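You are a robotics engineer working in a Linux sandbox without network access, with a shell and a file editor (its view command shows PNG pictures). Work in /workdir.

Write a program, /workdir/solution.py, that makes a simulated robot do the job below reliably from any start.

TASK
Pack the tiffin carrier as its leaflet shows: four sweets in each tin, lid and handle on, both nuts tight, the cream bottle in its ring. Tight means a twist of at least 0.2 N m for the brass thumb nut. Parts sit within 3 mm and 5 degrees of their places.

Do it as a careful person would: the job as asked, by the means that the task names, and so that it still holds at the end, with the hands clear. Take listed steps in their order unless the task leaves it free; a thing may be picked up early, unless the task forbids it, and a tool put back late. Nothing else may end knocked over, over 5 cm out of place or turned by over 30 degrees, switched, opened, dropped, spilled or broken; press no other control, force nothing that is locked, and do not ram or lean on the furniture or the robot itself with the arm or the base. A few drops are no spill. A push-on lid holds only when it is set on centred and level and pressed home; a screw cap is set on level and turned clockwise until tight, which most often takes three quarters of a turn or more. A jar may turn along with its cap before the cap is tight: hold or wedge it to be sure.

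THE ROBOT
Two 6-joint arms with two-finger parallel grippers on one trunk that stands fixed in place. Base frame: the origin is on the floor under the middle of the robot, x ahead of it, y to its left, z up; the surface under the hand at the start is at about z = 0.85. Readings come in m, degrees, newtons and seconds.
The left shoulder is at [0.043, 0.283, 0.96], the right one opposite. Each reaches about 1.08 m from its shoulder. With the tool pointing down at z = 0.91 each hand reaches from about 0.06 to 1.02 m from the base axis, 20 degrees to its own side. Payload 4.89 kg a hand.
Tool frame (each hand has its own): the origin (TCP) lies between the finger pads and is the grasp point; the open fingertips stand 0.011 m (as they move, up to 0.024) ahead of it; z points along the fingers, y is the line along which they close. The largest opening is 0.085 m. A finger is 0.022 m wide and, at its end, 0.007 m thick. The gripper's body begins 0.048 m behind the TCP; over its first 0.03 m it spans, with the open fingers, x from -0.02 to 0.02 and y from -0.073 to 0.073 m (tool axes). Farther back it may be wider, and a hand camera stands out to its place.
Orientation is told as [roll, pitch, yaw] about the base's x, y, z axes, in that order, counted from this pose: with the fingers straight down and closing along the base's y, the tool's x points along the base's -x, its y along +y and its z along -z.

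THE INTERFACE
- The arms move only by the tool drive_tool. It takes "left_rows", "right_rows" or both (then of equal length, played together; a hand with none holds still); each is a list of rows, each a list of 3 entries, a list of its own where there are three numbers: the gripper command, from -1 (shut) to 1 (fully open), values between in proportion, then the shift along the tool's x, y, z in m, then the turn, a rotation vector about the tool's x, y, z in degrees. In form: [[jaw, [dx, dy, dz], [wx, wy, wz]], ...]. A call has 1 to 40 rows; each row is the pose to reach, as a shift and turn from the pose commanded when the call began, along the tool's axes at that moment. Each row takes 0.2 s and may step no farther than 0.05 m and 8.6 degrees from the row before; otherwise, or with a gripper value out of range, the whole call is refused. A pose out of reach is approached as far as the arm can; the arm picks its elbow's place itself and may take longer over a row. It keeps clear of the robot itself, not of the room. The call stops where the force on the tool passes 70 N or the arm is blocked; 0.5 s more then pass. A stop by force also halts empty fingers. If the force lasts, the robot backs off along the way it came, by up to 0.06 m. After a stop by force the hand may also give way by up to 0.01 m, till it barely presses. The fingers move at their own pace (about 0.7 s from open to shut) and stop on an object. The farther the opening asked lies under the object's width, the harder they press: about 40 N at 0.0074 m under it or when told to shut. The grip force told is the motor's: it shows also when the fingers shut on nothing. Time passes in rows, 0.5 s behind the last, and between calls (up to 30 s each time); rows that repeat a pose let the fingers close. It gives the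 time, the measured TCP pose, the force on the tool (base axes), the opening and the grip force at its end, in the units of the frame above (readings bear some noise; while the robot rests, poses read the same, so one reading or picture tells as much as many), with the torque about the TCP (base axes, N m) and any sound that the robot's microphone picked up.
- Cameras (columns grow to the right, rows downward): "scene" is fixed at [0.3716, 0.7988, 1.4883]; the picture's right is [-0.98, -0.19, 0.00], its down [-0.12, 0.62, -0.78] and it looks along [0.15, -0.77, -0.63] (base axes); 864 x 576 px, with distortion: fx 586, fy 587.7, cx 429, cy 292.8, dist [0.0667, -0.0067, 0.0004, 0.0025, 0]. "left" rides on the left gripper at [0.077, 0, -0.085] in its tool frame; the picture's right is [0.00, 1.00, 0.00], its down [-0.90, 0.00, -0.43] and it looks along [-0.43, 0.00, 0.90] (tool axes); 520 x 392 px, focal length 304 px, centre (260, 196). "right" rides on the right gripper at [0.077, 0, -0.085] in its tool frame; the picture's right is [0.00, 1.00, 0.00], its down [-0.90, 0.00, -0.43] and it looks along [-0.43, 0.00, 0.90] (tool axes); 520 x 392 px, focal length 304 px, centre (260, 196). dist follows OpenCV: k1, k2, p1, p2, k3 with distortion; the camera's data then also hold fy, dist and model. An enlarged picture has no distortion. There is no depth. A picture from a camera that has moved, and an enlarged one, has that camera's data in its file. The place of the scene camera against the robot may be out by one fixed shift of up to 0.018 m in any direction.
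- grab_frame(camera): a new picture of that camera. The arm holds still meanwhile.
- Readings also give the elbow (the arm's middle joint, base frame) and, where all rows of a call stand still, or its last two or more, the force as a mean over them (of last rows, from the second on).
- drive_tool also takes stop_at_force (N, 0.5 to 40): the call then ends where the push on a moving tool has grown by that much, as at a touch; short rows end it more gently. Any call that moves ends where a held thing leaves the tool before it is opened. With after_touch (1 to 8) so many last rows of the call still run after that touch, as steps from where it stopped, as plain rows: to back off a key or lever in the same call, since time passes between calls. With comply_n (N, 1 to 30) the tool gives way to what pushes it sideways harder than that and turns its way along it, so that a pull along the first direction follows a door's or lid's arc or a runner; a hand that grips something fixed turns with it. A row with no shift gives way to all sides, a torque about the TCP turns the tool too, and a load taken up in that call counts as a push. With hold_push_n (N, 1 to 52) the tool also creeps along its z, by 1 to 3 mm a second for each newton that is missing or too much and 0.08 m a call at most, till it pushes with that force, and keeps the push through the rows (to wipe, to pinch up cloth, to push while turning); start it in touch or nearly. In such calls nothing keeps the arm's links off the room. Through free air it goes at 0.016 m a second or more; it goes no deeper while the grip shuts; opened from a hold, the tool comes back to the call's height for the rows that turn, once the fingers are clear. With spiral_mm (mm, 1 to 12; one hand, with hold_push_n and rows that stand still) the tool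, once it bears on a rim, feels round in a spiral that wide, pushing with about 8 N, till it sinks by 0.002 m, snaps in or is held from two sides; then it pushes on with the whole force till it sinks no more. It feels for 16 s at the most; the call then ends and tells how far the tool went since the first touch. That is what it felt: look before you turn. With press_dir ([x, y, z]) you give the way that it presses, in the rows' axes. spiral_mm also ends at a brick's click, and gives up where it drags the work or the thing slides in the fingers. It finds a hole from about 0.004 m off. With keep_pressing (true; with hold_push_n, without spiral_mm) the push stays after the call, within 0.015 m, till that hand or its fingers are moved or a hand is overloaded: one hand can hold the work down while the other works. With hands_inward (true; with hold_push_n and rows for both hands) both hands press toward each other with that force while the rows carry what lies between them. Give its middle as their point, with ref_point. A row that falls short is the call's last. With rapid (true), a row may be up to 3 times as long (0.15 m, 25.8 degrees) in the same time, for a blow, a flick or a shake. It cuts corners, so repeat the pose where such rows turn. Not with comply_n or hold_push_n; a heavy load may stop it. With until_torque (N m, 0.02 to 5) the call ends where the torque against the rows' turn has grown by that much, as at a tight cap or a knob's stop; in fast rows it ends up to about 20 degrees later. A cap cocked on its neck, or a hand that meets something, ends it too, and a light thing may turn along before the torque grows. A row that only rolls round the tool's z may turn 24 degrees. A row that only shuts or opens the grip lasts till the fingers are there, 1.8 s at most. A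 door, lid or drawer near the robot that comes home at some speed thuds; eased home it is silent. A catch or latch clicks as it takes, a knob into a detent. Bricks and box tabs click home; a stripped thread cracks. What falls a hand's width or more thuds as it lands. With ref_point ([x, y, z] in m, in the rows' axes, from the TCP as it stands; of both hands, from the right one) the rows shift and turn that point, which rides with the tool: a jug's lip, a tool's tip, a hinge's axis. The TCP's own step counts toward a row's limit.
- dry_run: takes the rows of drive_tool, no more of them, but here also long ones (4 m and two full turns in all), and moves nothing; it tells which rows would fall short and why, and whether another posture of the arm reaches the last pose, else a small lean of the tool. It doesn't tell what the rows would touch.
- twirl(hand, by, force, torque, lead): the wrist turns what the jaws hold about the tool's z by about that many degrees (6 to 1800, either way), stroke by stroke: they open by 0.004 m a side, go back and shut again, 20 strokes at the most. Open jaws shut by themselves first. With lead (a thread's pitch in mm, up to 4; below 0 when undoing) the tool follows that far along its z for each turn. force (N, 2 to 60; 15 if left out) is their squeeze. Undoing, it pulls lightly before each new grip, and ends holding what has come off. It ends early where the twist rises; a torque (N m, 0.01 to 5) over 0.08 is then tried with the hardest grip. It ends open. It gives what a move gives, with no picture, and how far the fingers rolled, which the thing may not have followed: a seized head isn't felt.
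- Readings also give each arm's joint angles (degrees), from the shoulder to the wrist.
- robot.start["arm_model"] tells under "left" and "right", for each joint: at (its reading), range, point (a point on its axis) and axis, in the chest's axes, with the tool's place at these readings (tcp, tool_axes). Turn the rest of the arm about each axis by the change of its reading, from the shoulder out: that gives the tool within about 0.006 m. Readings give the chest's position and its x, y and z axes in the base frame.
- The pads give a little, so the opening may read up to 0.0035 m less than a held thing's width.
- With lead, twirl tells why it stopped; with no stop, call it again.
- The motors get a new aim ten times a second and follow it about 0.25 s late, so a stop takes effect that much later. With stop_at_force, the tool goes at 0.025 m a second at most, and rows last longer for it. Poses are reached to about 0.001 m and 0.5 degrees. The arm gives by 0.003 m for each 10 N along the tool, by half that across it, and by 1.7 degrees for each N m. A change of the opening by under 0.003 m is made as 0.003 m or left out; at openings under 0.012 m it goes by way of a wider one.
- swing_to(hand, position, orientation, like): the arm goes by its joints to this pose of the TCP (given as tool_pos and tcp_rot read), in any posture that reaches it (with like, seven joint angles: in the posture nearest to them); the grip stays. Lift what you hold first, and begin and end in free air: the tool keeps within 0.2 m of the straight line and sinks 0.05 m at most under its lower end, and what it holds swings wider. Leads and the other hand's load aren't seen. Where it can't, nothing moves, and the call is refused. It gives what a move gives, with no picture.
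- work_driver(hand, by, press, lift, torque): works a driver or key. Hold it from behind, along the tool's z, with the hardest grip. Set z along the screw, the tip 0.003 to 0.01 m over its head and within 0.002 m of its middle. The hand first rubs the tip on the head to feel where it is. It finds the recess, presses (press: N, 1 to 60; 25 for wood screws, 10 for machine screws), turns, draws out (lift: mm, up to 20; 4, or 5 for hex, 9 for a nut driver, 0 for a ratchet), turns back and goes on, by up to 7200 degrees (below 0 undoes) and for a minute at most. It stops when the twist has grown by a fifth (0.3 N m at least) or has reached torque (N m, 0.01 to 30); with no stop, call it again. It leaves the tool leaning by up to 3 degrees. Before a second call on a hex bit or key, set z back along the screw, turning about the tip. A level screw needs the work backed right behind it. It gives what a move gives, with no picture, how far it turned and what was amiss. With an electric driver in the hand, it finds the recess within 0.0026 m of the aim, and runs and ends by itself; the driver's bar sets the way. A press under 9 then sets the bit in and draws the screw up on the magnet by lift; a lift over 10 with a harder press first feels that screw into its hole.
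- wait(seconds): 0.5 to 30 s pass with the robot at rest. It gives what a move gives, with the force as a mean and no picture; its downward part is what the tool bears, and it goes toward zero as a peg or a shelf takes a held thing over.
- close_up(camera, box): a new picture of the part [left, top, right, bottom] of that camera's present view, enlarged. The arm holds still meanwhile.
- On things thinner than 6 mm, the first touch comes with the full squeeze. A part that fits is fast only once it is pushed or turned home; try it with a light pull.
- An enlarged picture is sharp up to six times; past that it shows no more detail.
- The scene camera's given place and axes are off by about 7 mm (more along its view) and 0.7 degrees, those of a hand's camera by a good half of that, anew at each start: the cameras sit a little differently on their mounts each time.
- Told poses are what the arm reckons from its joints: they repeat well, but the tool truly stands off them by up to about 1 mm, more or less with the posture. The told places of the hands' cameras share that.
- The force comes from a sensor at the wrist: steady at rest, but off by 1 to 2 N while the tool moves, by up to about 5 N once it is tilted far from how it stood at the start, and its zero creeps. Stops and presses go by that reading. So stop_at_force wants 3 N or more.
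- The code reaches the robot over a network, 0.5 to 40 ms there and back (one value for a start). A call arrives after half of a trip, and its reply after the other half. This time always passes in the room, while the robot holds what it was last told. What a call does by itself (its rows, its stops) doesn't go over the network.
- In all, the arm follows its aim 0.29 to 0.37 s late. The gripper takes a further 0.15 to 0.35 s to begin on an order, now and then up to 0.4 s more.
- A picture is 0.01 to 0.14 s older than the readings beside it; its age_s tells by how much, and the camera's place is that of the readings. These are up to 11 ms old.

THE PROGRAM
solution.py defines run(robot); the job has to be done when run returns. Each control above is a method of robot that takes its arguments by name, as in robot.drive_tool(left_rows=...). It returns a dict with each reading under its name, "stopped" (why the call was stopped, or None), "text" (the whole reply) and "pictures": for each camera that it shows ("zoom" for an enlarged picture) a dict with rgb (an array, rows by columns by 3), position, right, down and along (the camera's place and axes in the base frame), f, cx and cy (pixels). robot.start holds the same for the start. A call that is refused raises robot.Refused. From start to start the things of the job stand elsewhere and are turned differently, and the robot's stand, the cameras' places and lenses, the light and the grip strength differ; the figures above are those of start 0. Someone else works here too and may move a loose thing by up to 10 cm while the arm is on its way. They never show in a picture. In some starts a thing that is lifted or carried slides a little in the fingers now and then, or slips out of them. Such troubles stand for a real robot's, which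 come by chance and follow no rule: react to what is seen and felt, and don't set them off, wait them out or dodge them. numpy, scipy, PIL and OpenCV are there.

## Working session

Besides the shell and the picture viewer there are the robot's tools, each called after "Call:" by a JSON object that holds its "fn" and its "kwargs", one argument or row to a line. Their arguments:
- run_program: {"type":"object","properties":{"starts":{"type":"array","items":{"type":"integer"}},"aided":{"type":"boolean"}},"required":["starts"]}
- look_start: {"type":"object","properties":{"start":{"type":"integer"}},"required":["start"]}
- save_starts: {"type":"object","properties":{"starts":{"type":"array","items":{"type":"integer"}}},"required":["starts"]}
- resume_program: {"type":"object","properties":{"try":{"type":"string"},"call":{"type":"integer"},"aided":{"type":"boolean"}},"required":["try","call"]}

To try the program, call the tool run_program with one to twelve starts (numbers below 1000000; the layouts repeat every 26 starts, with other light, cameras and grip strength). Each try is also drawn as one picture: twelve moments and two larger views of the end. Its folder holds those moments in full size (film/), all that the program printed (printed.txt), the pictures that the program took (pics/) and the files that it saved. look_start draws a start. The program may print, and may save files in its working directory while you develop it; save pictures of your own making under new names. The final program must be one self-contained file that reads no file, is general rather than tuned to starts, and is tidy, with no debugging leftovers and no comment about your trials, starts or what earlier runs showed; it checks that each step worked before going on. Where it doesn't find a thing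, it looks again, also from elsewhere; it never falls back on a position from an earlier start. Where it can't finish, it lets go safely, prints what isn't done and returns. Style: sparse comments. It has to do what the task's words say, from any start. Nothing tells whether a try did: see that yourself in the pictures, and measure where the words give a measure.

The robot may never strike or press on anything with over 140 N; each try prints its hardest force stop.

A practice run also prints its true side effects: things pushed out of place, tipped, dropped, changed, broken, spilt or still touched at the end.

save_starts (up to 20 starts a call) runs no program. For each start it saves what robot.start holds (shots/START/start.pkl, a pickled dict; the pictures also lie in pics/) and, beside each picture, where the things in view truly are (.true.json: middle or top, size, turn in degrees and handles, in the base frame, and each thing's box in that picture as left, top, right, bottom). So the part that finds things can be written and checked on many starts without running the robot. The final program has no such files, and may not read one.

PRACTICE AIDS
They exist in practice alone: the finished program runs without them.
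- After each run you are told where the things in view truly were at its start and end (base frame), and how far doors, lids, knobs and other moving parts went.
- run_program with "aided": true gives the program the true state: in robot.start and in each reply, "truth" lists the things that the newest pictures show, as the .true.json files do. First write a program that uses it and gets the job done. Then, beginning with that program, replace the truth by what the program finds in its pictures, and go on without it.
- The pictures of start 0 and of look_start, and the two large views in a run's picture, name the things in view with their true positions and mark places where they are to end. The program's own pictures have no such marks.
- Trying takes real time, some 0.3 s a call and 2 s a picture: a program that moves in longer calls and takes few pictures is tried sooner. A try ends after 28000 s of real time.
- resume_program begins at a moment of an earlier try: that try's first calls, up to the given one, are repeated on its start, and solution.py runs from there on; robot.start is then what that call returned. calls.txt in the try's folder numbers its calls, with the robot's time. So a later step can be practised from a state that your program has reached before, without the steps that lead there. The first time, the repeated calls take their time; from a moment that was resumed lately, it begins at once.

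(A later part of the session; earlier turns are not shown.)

```bash
cd /workdir; for s in 52 53 57 59; do echo "== $s"; python3 dev/lg.py 025_start$s 2>&1 | cut -c1-200 | grep -v '^  File' | head -60; done
```

```text
== 52
   129 survey coc 69/30 66/25 57 55 | gol 46 44/22 42 42 | flo 58 56 55 34 | thu 63 34/85 | cre 55 | gre 100 | yel 100 | pin 100 | lid 100 | han 100
129/65s green : i0.88 l(745,327 t0) g3.9/24.9 T5.5 L[0.6 0.6 0.7]t0.1 0.95
164/142s coconu: icoc.55 r(557,-152 t0) g30.4/1.8 .72 .69 .56 .54 c0.5/2
193/177s coconu: icoc.57 r(752,-392 t0) g30.0/1.5 .63 .59 .32 .34 c0.3/4 c0.4/4
222/211s coconu: icoc.67 r(626,-429 t25) g30.4/1.4 .65 .65 .64 ASIDE
241/245s coconu: icoc.53 l(531,60 t0) g30.4/1.6 .54 .49 .42 .41 c0.4/4 c0.3/2 c1.5/3
271/283s coconu: icoc.69 r(432,-13 t30) g29.3/2.1 .47 .54 .63 T1.6 ASIDE
293/317s coconu: icoc.56 l(530,61 t0) g29.6/1.7 .57 .49 .60 .59 c0.4/2 c0.1/1 c1.4/2 c0.4/2
323/357s yellow: i0.92 l(670,156 t0) g3.9/24.8 T6. L[-0.5  0.5  1.2]t0.2 0.94
361/406s golden: igol.45 r(655,-290 t0) g32.0/3.2 .51 .56 .54 .52 c0.9/2
391/442s golden: igol.43 r(680,-362 t0) g32.4/3.7 .45 .41 .45 .48 c0.5/2 c0.8/3
420/474s golden: igol.46 r(685,-214 t0) g32.4/4.6 .55 .57 .42 .32 c0.9/1 c0.7/3 c0.4/3
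449/504s golden: igol.45 r(784,-245 t24) g32.4/3.1 .59 .56 .42 T1. ASIDE
469/537s golden: igol.45 l(531,61 t0) g32.4/3.7 .42 .51 .40 .35 c0.6/2 c0.6/4 c0.7/1 c0.6/3
498/576s pink t: i0.92 r(494,-358 t0) g3.9/24.8 T5.1 L[-0.5  0.3  0. ]t0.4 0.81
535/629s flower: iflo.58 r(577,-232 t0) g31.6/0.5 .53 .58 .48 .52 c1.3/3
564/660s flower: iflo.65 r(727,-278 t0) g32.0/1.2 .58 .52
   579 TROUBLE -> the flower dumpling has slipped
   668 survey coc | gol 21/83 | flo 59 45 41 39/88 38/83 | thu 62 27/85 | cre 60 23/88 | lid 100 | han 100
668/699s flower: iflo.23
   676 TROUBLE -> the flower dumpling is no longer there
   767 survey gol 22/85 20/81 | flo 62 53 23 20/179 | thu 61 43/83 | cre 55 | lid 100 | han 100
767/759s flower: iflo.62 r(728,-280 t0) g31.2/1.2 .60 .55 .55 ASIDE
787/817s flower: iflo.55 r(529,60 t0) g31.6/0.9 .58 .61
   802 TROUBLE -> the flower dumpling has slipped
   893 survey coc | gol 25/87 22/91 21 | flo 60 56 21 | thu 65 37/85 | cre 52 | lid 100 | han 100
893/858s flower: iflo.54 r(537,72 t0) g30.8/1.1 .57 .59 .53 ASIDE
913/917s flower: iflo.57 r(529,61 t0) g30.8/1.3 .58 .60
   928 TROUBLE -> the flower dumpling has slipped
   1017 survey gol 22/78 20 | flo 47 46/84 40/88 39 38/83 | thu 62 30/86 | cre 62 23/89 | lid 100 | han 100
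1017/957s flower: iflo.22
   1024 TROUBLE -> the flower dumpling is no longer there
   1115 survey gol 22/92 22/88 | flo 54 38/84 23 20/179 | thu 62 43/84 | cre 59 | lid 100 | han 100
1115/1017s flower: iflo.56 r(744,-165 t0) g30.8/0.8 .58 .57 .55 ASIDE
1136/1073s flower: iflo.54 r(530,61 t0) g30.0/1.9 .56 .60 .50 ASIDE
1154/1098s flower: iflo.53 r(530,61 t0) g30.8/1.0 .57 .61 .56 ASIDE
1173/1124s flower: iflo.53 r(530,60 t0) g30.8/1.0 .50 .62 .56 ASIDE
1191/1150s flower: iflo.54 r(529,60 t0) g30.8/1.7 .55 .58 .50 ASIDE
1209/1175s flower: iflo.55 r(530,60 t0) g30.8/1.2 .54 .58 .53 ASIDE
1227/1200s flower: iflo.56 r(529,60 t0) g30.8/0.6 .50 .60 .53 ASIDE
   1247 NOTE Not done: 1 x lid, 1 x handle, 3 x sweet, 2 x nut, 1 x tightening, 1 x cream bottle
   1247 END
== 53
   134 survey coc 59 59 57 56 | gol 51 47 45 33/85 24/90 21/92 | flo 63/24 63 48 43/85 | thu 62 60/48 | cre 79 | gre 100 | yel 100 | pin 100 | lid 100 | han 100
134/69s green : i0.91 l(632,378 t0) g3.9/32.7 T5.1 L[-0.2 -0.3  0.5]t0.3 0.95
167/152s coconu: icoc.51 r(448,-149 t0) g30.4/1.0 .74 .73 .56 .58 c0.7/1
199/190s coconu: icoc.56 r(517,-165 t0) g29.9/1.1 .72 .71 .44 .39 c0.6/2 c0.1/2
226/225s coconu: icoc.51 r(506,-223 t0) g29.1/2.6 .75 .68 .47 .45 c0.7/1 c0.4/3 c0.1/5
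253/259s coconu: icoc.54 r(626,-362 t0) g29.6/0.3 .66 .57
   267 TROUBLE -> the coconut pudding has slipped
   360 survey coc 47 | gol 53 51 44 42/84 | flo 65 64/25 54 41/85 | thu 62/49 59 | cre 79 20/178 | yel 100 | pin 100 | lid 100 | han 100
360/301s coconu: icoc.47 r(626,-362 t0) g29.6/0.4 .65 .56 .73 ASIDE
381/360s coconu: icoc.47 r(470,-120 t0) g29.6/0.4 .72 .69 .75 ASIDE
400/387s coconu: icoc.46 r(470,-120 t0) g29.6/0.6 .72 .70 .76 ASIDE
418/413s coconu: icoc.46 r(470,-120 t0) g28.9/1.3 .72 .72 .76 ASIDE
437/439s coconu: icoc.44 r(471,-120 t0) g29.6/0.7 .72 .73 .75 ASIDE
455/465s coconu: icoc.43 r(470,-120 t0) g29.1/0.5 .72 .69 .75 ASIDE
474/492s coconu: icoc.45 r(470,-120 t0) g29.1/0.8 .73 .69 .75 ASIDE
493/519s coconu: icoc.45 r(470,-120 t0) .74 .70 .75 ASIDE
512/546s coconu: icoc.44 r(470,-120 t0) g29.1/0.4 .72 .69 .74 ASIDE
531/572s coconu: icoc.46 r(470,-120 t0) g29.6/0.3 .73 .73 .75 ASIDE
550/599s coconu: icoc.45 r(470,-120 t0) .72 .68 .75 ASIDE
569/626s coconu: icoc.45 r(470,-120 t0) g29.1/0.6 .70 .68 .74 ASIDE
587/651s coconu: icoc.45 r(470,-120 t0) g29.6/0.8 .71 .70 .75 ASIDE
   607 NOTE Not done: 1 x yellow tin, 1 x pink tin, 1 x lid, 1 x handle, 9 x sweet, 2 x nut, 1 x tightening, 1 x cream bottle
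   607 END
== 57
d
   129 survey coc 53 52 49 49 | gol 45 43 42 39/23 | flo 57 46 46 44 | thu 62 61 | cre 78 | gre 100 | yel 100 | pin 100 | lid 100 | han 100
129/66s green : i0.93 l(614,291 t0) g4.0/24.3 T4.8 L[0.3 0.5 0.1]t0.3 0.91
163/146s coconu: icoc.59 r(515,-215 t0)
   172 TROUBLE -> the coconut pudding is no longer there
   264 survey coc 57 55 53 51 | gol 48 46 39 38/24 24 20 | flo 56 53 49 44 | thu 63 59 | cre 73 | yel 100 | pin 100 | lid 100 | han 100
264/183s coconu: icoc.59 r(539,-304 t0) g30.0/0.8 .36 .26 .60 ASIDE
284/242s coconu: icoc.59 r(490,10 t0) g29.6/0.6 .63 .54
   299 TROUBLE -> the coconut pudding has slipped
   389 survey coc 57 53 53 50 25 21 | gol 48 43 41 40/23 21 | flo 55 47 47 43 | thu 62 62 | cre 78 | yel 100 | pin 100 | lid 100 | han 100
389/284s coconu: icoc.56 r(702,-419 t0) g29.6/1.8 .51 .56
   404 TROUBLE -> the coconut pudding has slipped
   494 survey coc 54 53 52 52 21 21 20 | gol 44 43 40 36/22 21/91 | flo 58 46 45 44 | thu 62 61 | cre 77 | yel 100 | pin 100 | lid 100 | han 100
494/362s coconu: icoc.50 r(490,11 t0) g28.8/1.1 .65 .56 .66 ASIDE
515/421s coconu: icoc.50 r(490,10 t0) g29.2/0.7 .68 .56 .64 ASIDE
534/448s coconu: icoc.53 r(490,10 t0) .65 .58 .66 ASIDE
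552/475s coconu: icoc.52 r(489,10 t0) g28.8/0.8 .67 .57 .65 ASIDE
570/501s coconu: icoc.51 r(489,10 t0) g28.8/1.0 .63 .56 .65 ASIDE
589/528s coconu: icoc.49 r(488,10 t0) .63 .55 .65 ASIDE
608/556s coconu: icoc.51 r(489,10 t0) g28.8/0.5 .68 .56 .65 ASIDE
627/583s coconu: icoc.52 r(489,10 t0) g29.2/0.3 .65 .58 .67 ASIDE
645/610s coconu: icoc.51 r(489,10 t0) g28.4/0.4 .67 .55 .63 ASIDE
664/637s coconu: icoc.50 r(490,11 t0) g29.2/1.6 .64 .55 .66 ASIDE
   683 NOTE Not done: 1 x yellow tin, 1 x pink tin, 1 x lid, 1 x handle, 12 x sweet, 2 x nut, 1 x tightening, 1 x cream bottle
   683 END
== 59
d
   128 survey coc 58 58 58 57 | gol 50 46 44/27 39 26/87 23/93 | flo 56 55 54 41 | thu 62 53 | cre 58 | gre 100 | yel 100 | pin 100 | lid 100 | han 100
128/66s green : i0.93 l(666,341 t0) g4.0/26.5 T5.1 L[-0.2  0.6  0.5]t0.1 0.96
160/144s coconu: icoc.63 r(578,-171 t0) g30.0/1.7 .77 .72 .65 .62 c0.4/2
189/183s coconu: icoc.57 r(568,-298 t0) g30.0/0.6 .63 .68
   204 TROUBLE -> the coconut pudding has slipped
   296 survey coc 62 55 54 | gol 54/27 52 51 44 21/81 | flo 54 54 51 44 | thu 65 64 | cre 51 | yel 100 | pin 100 | lid 100 | han 100
296/223s coconu: icoc.60 r(494,-200 t0) g29.2/1.4 .74 .71 .67 ASIDE
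315/281s coconu: icoc.59 l(499,70 t0) g29.6/1.1 .45 .44 .43 ASIDE
337/315s coconu: icoc.55 r(481,-100 t0) g29.2/0.6 .73 .76
   355 TROUBLE -> the coconut pudding has slipped
   446 survey coc 59 54 52 22 22 21 | gol 50 48 47 45/26 | flo 55 55 53 47 | thu 55 54 | cre 72 | yel 100 | pin 100 | lid 100 | han 100
446/362s coconu: icoc.55 r(567,-297 t0) g29.6/1.8 .63 .71 .74 ASIDE
466/421s coconu: icoc.59 l(500,71 t0) g29.6/2.5 .51 .51 .46 T0.8 ASIDE
486/455s coconu: icoc.58 r(550,-150 t0) g29.6/1.5 .77 .73 .70 ASIDE
506/488s coconu: icoc.58 l(500,70 t0) g28.4/4.0 .52 .50 .40 T1.8 ASIDE
526/522s coconu: icoc.59 r(551,-150 t0) .72 .73
   541 TROUBLE -> the coconut pudding has slipped
   630 survey coc 56 56 54 21 20 | gol 50 46 42 42/26 26/87 23/93 | flo 57 57 53 43 | thu 61 55 | cre 34 | yel 100 | pin 100 | lid 100 | han 100
630/568s coconu: icoc.51 r(480,-100 t0) g28.8/1.3 .74 .74 .76 ASIDE
651/627s coconu: icoc.49 l(500,72 t0) g29.6/2.3 .37 .38 .45 ASIDE
673/660s coconu: icoc.53 r(479,-98 t0) g28.4/1.1 .71 .73 .74 ASIDE
695/693s coconu: icoc.50 l(500,70 t0) g29.6/1.5 .37 .39 .43 ASIDE
717/727s coconu: icoc.53 r(480,-100 t0) g28.8/0.7 .64 .68
   734 TROUBLE -> the coconut pudding has slipped
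   735 NOTE Not done: 1 x yellow tin, 1 x pink tin, 1 x lid, 1 x handle, 11 x sweet, 2 x nut, 1 x tightening, 1 x cream bottle
   735 END
```

```bash
cd /workdir; python3 dev/lg.py 025_start59 198 204 -v . | cut -c1-220; echo; python3 dev/lg.py 025_start53 262 268 -v . | cut -c1-220;echo; python3 dev/lg.py 025_start52 573 580 -v . | cut -c1-220; grep -c "left the tool" runs/025*/log.txt; python3 dev/lg.py 025_start53 360 360 -v 'identify' | cut -c1-120;  python3 dev/lg.py 025_start52 668 668 -v 'identify' | cut -c1-120
```

```text
199 touch right False left [-0.2 0.2 -0.3] F [ 0.3 -0.2 -0.1] T [0.01 0.04 0. ]
200 drive_tool stopped: stopped in row 3 (right hand): the held thing left the tool; the commanded pose is now the measured one | 
201 grip right asked 29.4 width 30.0 squeeze 0.6
202 guess load_seen coconut pudding (567.6 -296.9 867.6 t0.1 y0.0) moved [-0.1 -0. -0.3] score 0.63 
204 guess load_seen coconut pudding (567.4 -297.0 927.6 t0.1 y0.0) moved [-0. -0.2 -0.4] score 0.68 
204 trouble in regard_load the coconut pudding has slipped
204 TROUBLE -> the coconut pudding has slipped

262 touch right False left [-0.1 0.6 -0.2] F [ 0.7 -0.3 -0.1] T [0.04 0.08 0. ]
263 drive_tool stopped: stopped in row 3 (right hand): the held thing left the tool; the commanded pose is now the measured one | 
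264 grip right asked 29.4 width 29.6 squeeze 0.3
265 guess load_seen coconut pudding (626.5 -360.8 867.4 t0.1 y0.0) moved [0.1 0. 0.2] score 0.66 
267 guess load_seen coconut pudding (626.3 -360.9 928.9 t0.1 y-0.0) moved [0. 0.2 1.5] score 0.57 
267 trouble in regard_load the coconut pudding has slipped
267 TROUBLE -> the coconut pudding has slipped

574 touch right False left [0.4 0.1 0.1] F [-1.7 -0.2 0.9] T [ 0.03 -0.24 0.01]
575 drive_tool stopped: stopped in row 3 (right hand): the held thing left the tool; the commanded pose is now the measured one | 
576 grip right asked 31.0 width 32.0 squeeze 1.2
577 guess load_seen flower dumpling (727.9 -277.8 870.3 t0.2 y-0.1) moved [0.1 0.1 0.3] score 0.58 
579 guess load_seen flower dumpling (727.9 -277.6 930.8 t0.2 y-0.1) moved [0.1 0.1 0.6] score 0.52 
579 trouble in regard_load the flower dumpling has slipped
579 TROUBLE -> the flower dumpling has slipped
runs/025_start52/log.txt:3
runs/025_start53/log.txt:1
runs/025_start57/log.txt:2
runs/025_start59/log.txt:4
360 identify find_small flower dumpling (475.9 -307.9 869.8 t0.1 y0.0) score 0.65 
360 identify find_small coconut pudding (626.3 -362.2 867.6 t0.2 y0.0) score 0.47 
360 identify find_small flower dumpling (710.4 -293.8 863.0 t0.2 y0.0) score 0.54 
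360 identify find_small thumb nut (421.9 53.6 867.7 t0.0 y0.0) score 0.59 
360 identify find_small golden yolk sweet (580.6 -230.1 870.6 t0.1 y0.0) score 0.53 
360 identify find_small flower dumpling (681.8 -230.7 866.3 t24.6 y0.3) score 0.64 
360 identify find_small golden yolk sweet (581.1 -297.2 870.7 t0.0 y0.0) score 0.51 
360 identify find_small golden yolk sweet (580.7 -164.0 870.6 t0.2 y0.0) score 0.44 
360 identify find_small thumb nut (330.0 -121.6 862.3 t48.8 y7.0) score 0.62 
360 identify find_small flower dumpling (688.0 -139.0 865.3 t84.5 y23.4) score 0.41 
360 identify find_small golden yolk sweet (702.6 -518.7 865.9 t84.5 y41.6) score 0.18 
360 identify find_small golden yolk sweet (545.9 -447.6 866.0 t84.4 y5.0) score 0.42 
360 identify find_small golden yolk sweet (702.3 -449.7 865.5 t89.7 y2.5) score 0.17 
360 identify find_small golden yolk sweet (641.9 -526.4 866.6 t82.9 y2.4) score 0.19 
360 identify find_small cream bottle (449.7 176.5 895.3 t0.1 y0.0) score 0.79 
360 identify find_small golden yolk sweet (641.4 -449.9 866.9 t88.9 y-1.5) score 0.17 
360 identify find_small cream bottle (318.3 -241.2 887.0 t178.2 y-0.4) score 0.20 
668 identify find_small flower dumpling (728.3 -279.9 870.3 t0.2 y0.0) score 0.59 
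668 identify find_small thumb nut (532.6 181.1 868.0 t0.0 y0.0) score 0.62 
668 identify find_small flower dumpling (744.4 -163.9 870.4 t0.1 y0.0) score 0.41 
668 identify find_small flower dumpling (787.5 -103.2 863.0 t0.1 y-0.0) score 0.45 
668 identify find_small thumb nut (424.1 -77.9 863.8 t85.4 y1.4) score 0.27 
668 identify find_small golden yolk sweet (800.0 -518.6 865.5 t86.4 y40.6) score 0.16 
668 identify find_small golden yolk sweet (741.2 -525.8 866.8 t82.8 y1.4) score 0.21 
668 identify find_small cream bottle (614.8 263.2 895.5 t0.3 y-0.0) score 0.60 
668 identify find_small golden yolk sweet (453.5 -179.6 871.0 t0.0 y0.0) score 0.16 
668 identify find_small golden yolk sweet (454.1 -70.6 871.0 t0.0 y-0.0) score 0.17 
668 identify find_small coconut pudding (386.9 491.6 860.0 t0.0 y0.0) score 0.19 
668 identify find_small cream bottle (833.0 -154.2 866.9 t88.3 y-1.3) score 0.23 
668 identify find_small golden yolk sweet (454.2 278.1 862.8 t0.1 y-0.0) score 0.18 
668 identify find_small flower dumpling (640.7 11.4 980.2 t83.4 y25.9) score 0.38 
668 identify find_small flower dumpling (638.2 -35.5 979.9 t87.7 y1.8) score 0.39 
```

```bash
cd /workdir; for s in 52 53 57 59; do grep -B1 -A1 "left the tool" runs/025_start$s/log.txt | grep -v "^--" | sed 's/; the commanded pose.*//; s/cpu.*//; s/the held thing left the tool/LEFT/; s/drive_tool stopped: stopped //' | cut -c1-95 | grep -A1 LEFT | grep -v '^--' | paste - - | head -24; echo; done
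```

```text
[575 674] in row 3 (right hand): LEFT	[576 675] grip right asked 31.0 width 32.0 squeeze 1.2 
[798 833] in row 3 (right hand): LEFT	[799 834] grip right asked 30.6 width 31.6 squeeze 0.9 
[924 932] in row 3 (right hand): LEFT	[925 934] grip right asked 30.2 width 30.8 squeeze 1.3 

[263 274] in row 3 (right hand): LEFT	[264 275] grip right asked 29.4 width 29.6 squeeze 0.3 

[295 259] in row 3 (right hand): LEFT	[296 260] grip right asked 29.4 width 29.6 squeeze 0.6 
[400 334] in row 3 (right hand): LEFT	[401 336] grip right asked 29.0 width 29.6 squeeze 1.8 

[200 198] in row 3 (right hand): LEFT	[201 199] grip right asked 29.4 width 30.0 squeeze 0.6 
[351 336] in row 3 (right hand): LEFT	[352 337] grip right asked 29.0 width 29.2 squeeze 0.6 
[537 542] in row 3 (right hand): LEFT	[538 544] grip right asked 28.6 width 28.8 squeeze 0.1 
[730 748] in row 3 (right hand): LEFT	[731 749] grip right asked 28.6 width 28.8 squeeze 0.7 
```

```bash
cd /workdir; cat dev/exp_g3.py | head -50; for r in 015_start26 016_start26 017_start26; do echo == $r; cut -c1-170 runs/$r/printed.txt | head -40; done
```

```text
def EXPERIMENT(robot):
    p = Packer(robot); arm = p.arms[1]; ims = []
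    def shot(text):
        im = cv2.resize(robot.close_up(camera='right', box=[160, 200, 360, 350])['pictures']['zoom']['rgb'], (300, 226), interpolation=cv2.INTER_AREA)
        cv2.putText(im, text, (2, 14), 0, 0.5, (255, 0, 0), 1); ims.append(im)
    spots = [(0.578, -0.233), (0.728, -0.278), (0.788, -0.104), (0.745, -0.165)]
    for spot, asks in zip(spots, ((36, 32), (36, 31), (36, 30), (30,))):
        thing = min(p.loose, key=lambda t: norm(t.pose.p[:2] - spot))
        p.inspect(arm, thing)
        hold = p.best_hold(arm, thing, all_round(thing.pose), 0.03)[1]
        p.go(arm, hold.pose.backed(0.04), hold.open); arm.touch(hold.pose); shot(str(asks))
        for w in asks: arm.grip(w * MM)
        shot('grip')
        arm.rest(3); L('rest', arm.width, arm.squeeze)
        L(arm.play(arm.path([hold.pose.raised(0.03)] * 2, 0.02)), arm.width, arm.squeeze)
        arm.rest(8); L('rest', arm.width, arm.squeeze); shot('lifted')
        L(arm.play(arm.path([hold.pose] * 2, 0.02)), arm.width, arm.squeeze)
        arm.grip(0.044); arm.rest(2); shot('released')
        arm.move(hold.pose.backed(0.04))
    cv2.imwrite('g.png', np.vstack([np.hstack(ims[i:i + 4]) for i in range(0, 16, 4)])[..., ::-1])
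== 015_start26
Trying again: no green tin was found that can be taken
Trying again: no green tin was found that can be taken
Trying again: no green tin was found that can be taken
Trying again: no green tin was found that can be taken
Trying again: no green tin was found that can be taken
Trying again: no green tin was found that can be taken
Trying again: no green tin was found that can be taken
Trying again: no green tin was found that can be taken
Trying again: no green tin was found that can be taken
Trying again: no green tin was found that can be taken
Trying again: no green tin was found that can be taken
Trying again: no green tin was found that can be taken
Trying again: no green tin was found that can be taken
Trying again: no green tin was found that can be taken
Trying again: no green tin was found that can be taken
Trying again: no green tin was found that can be taken
Trying again: no green tin was found that can be taken
Trying again: no green tin was found that can be taken
Trying again: no green tin was found that can be taken
Trying again: no green tin was found that can be taken
Trying again: no green tin was found that can be taken
Trying again: no green tin was found that can be taken
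Trying again: no green tin was found that can be taken
Trying again: no green tin was found that can be taken
Trying again: no green tin was found that can be taken
Trying again: no green tin was found that can be taken
Trying again: no green tin was found that can be taken
Trying again: no green tin was found that can be taken
Trying again: no green tin was found that can be taken
Trying again: no green tin was found that can be taken
Trying again: no green tin was found that can be taken
Trying again: no green tin was found that can be taken
Trying again: no green tin was found that can be taken
Trying again: no green tin was found that can be taken
Trying again: no green tin was found that can be taken
Trying again: no green tin was found that can be taken
Trying again: no green tin was found that can be taken
Trying again: no green tin was found that can be taken
Trying again: no green tin was found that can be taken
Trying again: no green tin was found that can be taken
== 016_start26
Trying again: the coconut pudding slipped out
== 017_start26
```

```bash
cd /workdir; wc -l src/*; ls dev runs | head -80
```

```text
  142 src/00_head.py
  193 src/10_shapes.py
  303 src/20_vision.py
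  186 src/25_parts.py
  227 src/30_arm.py
  269 src/40_cell.py
  460 src/50_job.py
 1780 total
dev:
base0.py
build.py
cands.pkl
data.py
ed.py
exp_close.py
exp_g2.py
exp_g3.py
exp_grip.py
exp_nut.py
exp_skip.py
exp_survey.py
fit0.py
fix.pkl
geo2.py
geo3.py
geo_tin.py
hooks.py
large.pkl
layouts.pkl
lg.py
lib.py
mont.py
ov.py
ov2.py
plan.py
runpics.py
slides.py
states.py
t1.py
t10.py
t11.py
t12.py
t13.py
t14.py
t2.py
t20.py
t21.py
t22.py
t23.py
t3.py
t4.py
t5.py
t6.py
t7.py
t8.py
t9.py
why.py

runs:
003_start0
004_start0
005_start0
005_start22
005_start23
005_start8
006_start0
007_start0
008_start0
008_start3
009_start26
009_start27
009_start28
009_start29
009_start30
009_start31
009_start32
009_start33
009_start34
010_start0
011_start26
011_start27
012_start26
013_start27
013_start28
013_start29
013_start30
013_start35
013_start36
```

```bash
cd /workdir; cat src/00_head.py src/10_shapes.py
```

```text
"""Packs the tiffin carrier: tins, sweets, lid, handle, nuts and bottle, guided by the hand cameras."""
import collections
import contextlib
import copy
import itertools
import re

import cv2
import numpy as np
from scipy.linalg import block_diag
from scipy.ndimage import gaussian_filter1d, maximum_filter
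from scipy.spatial import cKDTree
from scipy.spatial.transform import Rotation

MM = 0.001
TABLE = 0.850
BOARD = 0.858
UP = np.array([0.0, 0.0, 1.0])
LEVEL = np.array([1.0, 1.0, 0.0])
DOWN = np.diag([-1.0, 1.0, -1.0])
PICTURE = np.array([520, 392])
CAMERA_AT = np.array([0.077, 0.0, -0.085])
CAMERA_AXES = np.array([[0, -0.90317, -0.42928], [1, 0, 0], [0, -0.42928, 0.90317]])


class Trouble(Exception):
    """A step did not work."""


# ---------------------------------------------------------------- geometry

def vec(*values):
    return np.array(values, float)


def norm(v):
    return np.linalg.norm(v, axis=-1)


def unit(v):
    return v / (norm(v)[..., None] + 1e-12)


def turn(rotvec):
    return Rotation.from_rotvec(rotvec, degrees=True).as_matrix()


def turn_vector(R):
    return Rotation.from_matrix(R).as_rotvec(degrees=True)


def turn_onto(a, b):
    return turn(unit(np.cross(a, b)) * np.degrees(np.arccos(np.clip(a @ b, -1, 1))))


def spin(yaw):
    return turn([0, 0, yaw])


def heading(yaw):
    return vec(np.cos(np.radians(yaw)), np.sin(np.radians(yaw)), 0)


def bearing(v):
    return np.degrees(np.arctan2(v[1], v[0]))


def wrap(angle, period=360):
    return (angle + period / 2) % period - period / 2


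def tilt_of(axis):
    return np.degrees(np.arccos(np.clip(axis[2], -1, 1)))


def lean_of(axis):
    """The rotation vector that tips the vertical onto this axis."""
    return unit(np.cross(UP, axis) + [1e-9, 0, 0]) * tilt_of(axis)


def tool_axes(yaw, lean=(0, 0, 0)):
    return turn(lean) @ spin(yaw) @ DOWN


def yaw_and_lean(R):
    lean = lean_of(-R[:, 2])
    return bearing(-(turn(-lean) @ R)[:, 0]), lean


class Pose:
    def __init__(self, p, R=np.eye(3)):
        self.p, self.R = np.array(p, float), np.array(R, float)

    def __matmul__(self, other):
        return Pose(self.p + self.R @ other.p, self.R @ other.R)

    def __call__(self, points):
        return points @ self.R.T + self.p

    def local(self, points):
        return (points - self.p) @ self.R

    def inverse(self):
        return Pose(-self.p @ self.R, self.R.T)

    def shifted(self, shift):
        return Pose(self.p + shift, self.R)

    def raised(self, height):
        return self.shifted(UP * height)

    def at_height(self, z):
        return self.raised(z - self.p[2])

    def backed(self, distance):
        return self.shifted(-self.R[:, 2] * distance)

    def spun(self, yaw):
        return Pose(self.p, self.R @ spin(yaw))

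    def gap(self, other):
        return norm(other.p - self.p), norm(turn_vector(self.R.T @ other.R))

    @property
    def axis(self):
        return self.R[:, 2]

    @property
    def tilt(self):
        return tilt_of(self.axis)

    @property
    def yaw(self):
        return bearing(self.R[:, 0])


MOUNT = Pose(CAMERA_AT, CAMERA_AXES)


def correction(six):
    return Pose(six[:3], Rotation.from_rotvec(six[3:]).as_matrix())


# ---------------------------------------------------------------- shapes (millimetres, from each thing's own base)

EDGE_CUES = ('any', 'blue', 'gold', 'steel', 'dark')


def curve(points, tangent, normal, cue, foot=0, radius=0):
    table = np.zeros((len(points), 12))
    table[:, :3], table[:, 3:6], table[:, 6:9] = points * MM, tangent, normal
    table[:, 9:] = EDGE_CUES.index(cue), foot * MM, radius * MM
    return table


def circle(centre, radius, count, cue='any', side=1, foot=0, span=(0, 360)):
    """A level edge; its cue colour lies inside (side 1) or outside (side -1). A wall reaches foot below it."""
    angle = np.radians(span[0] + (np.arange(count) + 0.5) / count * (span[1] - span[0]))
    radial = np.column_stack([np.cos(angle), np.sin(angle), 0 * angle])
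    return curve(vec(*centre) + radius * radial, np.cross(UP, radial), side * radial, cue, foot)


def line(a, b, count, normal, cue='any', radius=0):
    a, b = vec(*a), vec(*b)
    return curve(a + (np.arange(count)[:, None] + 0.5) / count * (b - a), unit(b - a), normal, cue, radius=radius)


def bar(a, b, count, radius, cue='any'):
    return np.vstack([line(a, b, count, (0, 0, 0), cue, side * radius) for side in (1, -1)])


def both_ends(*curves):
    half = np.vstack(curves)
    other = half.copy()
    other[:, [0, 1, 3, 4, 6, 7]] *= -1
    return np.vstack([half, other])


class Outline:
    """The edges of a large part. hides tells which points the part itself covers."""

    def __init__(self, *curves, hides=None):
        self.table, self.hides = np.vstack(curves), hides

    def edges(self, eye):
        points, tangent, normal = self.table[:, :3], self.table[:, 3:6], self.table[:, 6:9]
        cue, foot, radius = self.table[:, 9:].T
        across = unit(np.cross(tangent, eye - points))
        wall_shows = ((eye - points) * normal).sum(1) > 0
        points = points + radius[:, None] * across - (foot * wall_shows)[:, None] * UP
        normal = normal + np.sign(radius)[:, None] * across
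        shown = np.ones(len(points), bool) if self.hides is None else ~self.hides(points, eye)
        return points, tangent, normal, cue.astype(int), shown


def crossing(points, eye, z):
    return points + (eye - points) * ((z - points[:, 2]) / (eye[2] - points[:, 2]))[:, None]


def tin_hides(points, eye):
    at_rim = norm(crossing(points, eye, 48 * MM)[:, :2])
    return (points[:, 2] < 40 * MM) & np.where(points[:, 2] < 20 * MM, at_rim > 57 * MM, at_rim < 64 * MM)


def handle_hides(points, eye):
    at_grip = crossing(points, eye, 50 * MM)
    return (points[:, 2] < 30 * MM) & (abs(at_grip[:, 0]) < 36 * MM) & (abs(at_grip[:, 1]) < 11 * MM)


def lugs(z, radius=9.0):
    return both_ends(circle((75, 0, z), 4, 16), circle((75, 0, z), radius, 16, span=(-120, 120)))


def tin_outline(slots):
    rings = [circle((x, y, 13.8), r, 20, 'gold', side, 5) for x, y in slots for r, side in ((18.8, 1), (16.6, -1))]
    return Outline(TIN_RIM, lugs(38.2), *rings, hides=tin_hides)


def rods_outline(low, sides):
    return Outline(*(bar((75 * side, 0, low), (75 * side, 0, 173), 16, 3) for side in sides),
                   *(circle((75 * side, 0, 174.5), 2.6, 12) for side in sides))


ROD, ROD_TOP, NUT_SEAT, PITCH = 75 * MM, 175 * MM, 162.4 * MM, 1 * MM
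SLOTS = [(x, y) for y in (-24.5, 24.5) for x in (24.5, -24.5)]
TIN_RIM = np.vstack([circle((0, 0, 46.7), 62.3, 72, 'blue'), circle((0, 0, 46.8), 59.5, 72, 'blue', -1)])
TIN = tin_outline(SLOTS)
TIN_LUGS, LID_LUGS = Outline(lugs(38.2), hides=tin_hides), Outline(lugs(9.5))
LID = Outline(circle((0, 0, 7.8), 62.4, 60, 'blue'), circle((0, 0, 9.7), 59.1, 48, 'dark', -1),
              circle((0, 0, 19.8), 24.9, 28, 'dark'), circle((0, 0, 19.8), 22.5, 28, 'dark', -1), lugs(9.5))
HANDLE = Outline(lugs(16.2, 9.6), bar((-29, 0, 51), (29, 0, 51), 8, 7.9),
                 both_ends(line((-68, 8.9, 15.7), (68, 8.9, 15.7), 14, (0, 1, 0)),
                           line((32.8, -4, 15.7), (32.8, 4, 15.7), 8, (1, 0, 0)),
                           line((30, -4, 56), (30, 4, 56), 8, (-1, 0, 0), 'steel')), hides=handle_hides)
HANDLE_ON_LID = Outline(HANDLE.table, circle((0, 0, -1.7), 62.4, 60, 'blue'), hides=handle_hides)
BOTTLE_RING = np.vstack([circle((0, 92.3, 25.7), 20.2, 24), circle((0, 92.3, 25.7), 16.3, 24)])
FRAME = Outline(both_ends(circle((0, 0, 6), 63, 30, span=(12, 168)), line((63, 11.5, 6), (86, 11.5, 6), 6, (0, 1, 0)),
                          line((63, -11.5, 6), (86, -11.5, 6), 6, (0, -1, 0)), line((86.5, -10, 6), (86.5, 10, 6), 6, (1, 0, 0))),
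                BOTTLE_RING)
BOARD_HALF = vec(165, 400) * MM
BOARD_EDGE = Outline(both_ends(line((165, -400, 0), (165, 400, 0), 80, (1, 0, 0), 'gold'),
                               line((-165, 400, 0), (165, 400, 0), 40, (0, 1, 0), 'gold')))


class Lathe:
    """A small round part, given by its profile (radius, height) from the bottom up. Its origin is its middle.

    Of the profile's corners, rims show wherever they are seen and brows only in outline, as do the faces in walls."""

    def __init__(self, profile, rims, brows, walls):
        self.profile = np.array(profile) * MM
        self.height, self.radius = self.profile[-1, 1], self.profile[:, 0].max()
        self.profile[:, 1] -= self.height / 2
        self.rims, self.brows, self.walls, self.strain = rims, brows, walls, np.eye(3)
        self.slope = unit(np.diff(self.profile, axis=0))
        self.core = np.maximum.accumulate(self.profile[:, 1]) * 0.95, self.profile[:, 0]
        spread = [self.face(k, np.arange(16) * np.pi / 8, np.tile([0.35, 0.7], 8)) for k in range(len(self.slope))]
        points, normal = np.array(spread).transpose(1, 0, 2, 3)
        self.samples = points, normal, norm(points[..., :2]) * norm(np.diff(self.profile, axis=0))[:, None] / MM ** 2

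    def face(self, k, angle, share):
        """Points on face k, with their outward normals."""
        r, z = (self.profile[k] + np.outer(share + 0 * angle, self.profile[k + 1] - self.profile[k])).T
        radial = np.column_stack([np.cos(angle), np.sin(angle), 0 * angle])
        return r[:, None] * radial + z[:, None] * UP, self.slope[k, 1] * radial - self.slope[k, 0] * UP

    def edges(self, eye):
        parts = []
        for k in self.rims + self.brows:
            angle = np.linspace(0, 2 * np.pi, int(self.profile[k, 0] / MM * 2), endpoint=False)
            (points, upper), (_, lower) = self.face(k, angle, 0), self.face(k - 1, angle, 1)
            above, below = (((eye - points) * normal).sum(1) > 0 for normal in (upper, lower))
            parts.append((points, unit(np.cross(UP, points)), above | below if k in self.rims else above ^ below))
        for k in self.walls:
            (r, z), (dr, dz) = self.profile[k], self.slope[k]
            graze = (dz * r + dr * (eye[2] - z)) / (dz * norm(eye[:2]) + 1e-9)
            count = int(norm(self.profile[k + 1] - self.profile[k]) / MM / 3 * min(norm(unit(eye)[:2]) + 0.2, 1)) + 1
            angle = np.radians(bearing(eye)) + np.arccos(np.clip(graze, -1, 1)) * np.repeat([1, -1], count)
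            points = self.face(k, angle, np.tile((np.arange(count) + 0.5) / count, 2))[0]
            parts.append((points, dr * unit(points * LEVEL) + dz * UP, np.full(2 * count, abs(graze) < 0.85)))
        points, tangent, shown = map(np.concatenate, zip(*parts))
        shown &= ~self.hides(points, eye)
        points, tangent = points @ self.strain, tangent @ self.strain
        return points, tangent, unit(np.cross(tangent, eye - points)), np.zeros(len(points), int), shown

    def hides(self, points, eye):
        ray = points + unit(eye - points) * vec(2, 5, 9, 14).reshape((-1,) + (1,) * points.ndim) * MM
        return (norm(ray[..., :2]) < np.interp(ray[..., 2], *self.core, 0, 0) - MM).any(0)

    def skin(self, eye):
        """Points on each face, with the area that each stands for as seen from eye."""
        points, normal, area = self.samples
        return points @ self.strain, np.maximum((unit(eye - points) * normal).sum(-1), 0) * area * ~self.hides(points, eye)

    def depth(self, axis):
        """How far the part reaches below its middle when its axis stands so."""
        return np.max(self.profile[:, 0] * norm(axis[:2]) - self.profile[:, 1] * axis[2])


SWEET = Lathe([(0, 0), (14.7, 2), (16.5, 19), (11, 24.5), (0, 26)], rims=[1, 2], brows=[], walls=[1, 2])
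PUDDING = Lathe([(0, 0), (14.7, 2), (16.7, 19), (15.5, 18), (0, 20)], rims=[1, 3], brows=[], walls=[1])
NUT = Lathe([(0, 0), (3.1, 0), (7.9, 0), (7.9, 4.6), (13.6, 4.6), (13.6, 15), (7.5, 18.5), (0, 20)],
            rims=[1, 2, 4, 5], brows=[6], walls=[2, 4, 5])
BOTTLE = Lathe([(0, 0), (15, 0), (15, 50), (10.25, 61.5), (10.25, 73), (0, 73)], rims=[1, 4], brows=[], walls=[1, 3])

ROUND = Outline(circle((0, 0, 15), 14, 24), circle((0, 0, 17), 16.5, 24))


def spaced(low, high, step=5):
    return np.linspace(low, high, int(abs(high - low) / step) + 2)


def turned(profile, x=0, y=0):
    """Points on the surface that a profile (radius, height) sweeps about an upright axis."""
    rings = [a + share * (b - a) for a, b in zip(np.array(profile[:-1]), np.array(profile[1:]))
             for share in np.linspace(0, 1, int(norm(b - a) / 5) + 2)]
    return MM * np.array([(x + r * np.cos(a), y + r * np.sin(a), z) for r, z in rings
                          for a in np.linspace(0, 2 * np.pi, int(1.5 * r) + 4, endpoint=False)])


def block(*ranges, step=5):
    return MM * np.array(list(itertools.product(*(spaced(*span, step) for span in ranges))))


def lug_solids(low, high):
    return [turned([(9.5, low), (9.5, high), (4, high)], x) for x in (75, -75)]


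TIN_SOLIDS = [np.vstack([turned([(62.4, 0), (62.4, 48), (59.5, 48), (59.5, 14)])]
                        + [turned([(18.8, 13.8), (16.6, 13.8)], x, y) for x, y in SLOTS])] + lug_solids(35, 38.2)
LID_SOLIDS = [turned([(62.4, 0), (62.4, 9.7), (25, 9.7)]), turned([(25, 9.7), (25, 19.8), (0, 19.8)])] + lug_solids(6, 9.5)
HANDLE_SOLIDS = [block((-68, 68), (-9, 9), (12, 16)), block((-33, 33), (-8, 8), (43, 58)),
                 block((31, 33), (-7, 7), (16, 43)), block((-33, -31), (-7, 7), (16, 43))] + lug_solids(0, 16.2)
FRAME_SOLIDS = [turned([(63, 0), (63, 6)]), turned([(20.2, 0), (20.2, 25.7), (16.3, 25.7)], 0, 92.3),
                turned([(3, 6), (3, 175)], 75), turned([(3, 6), (3, 175)], -75)]
```

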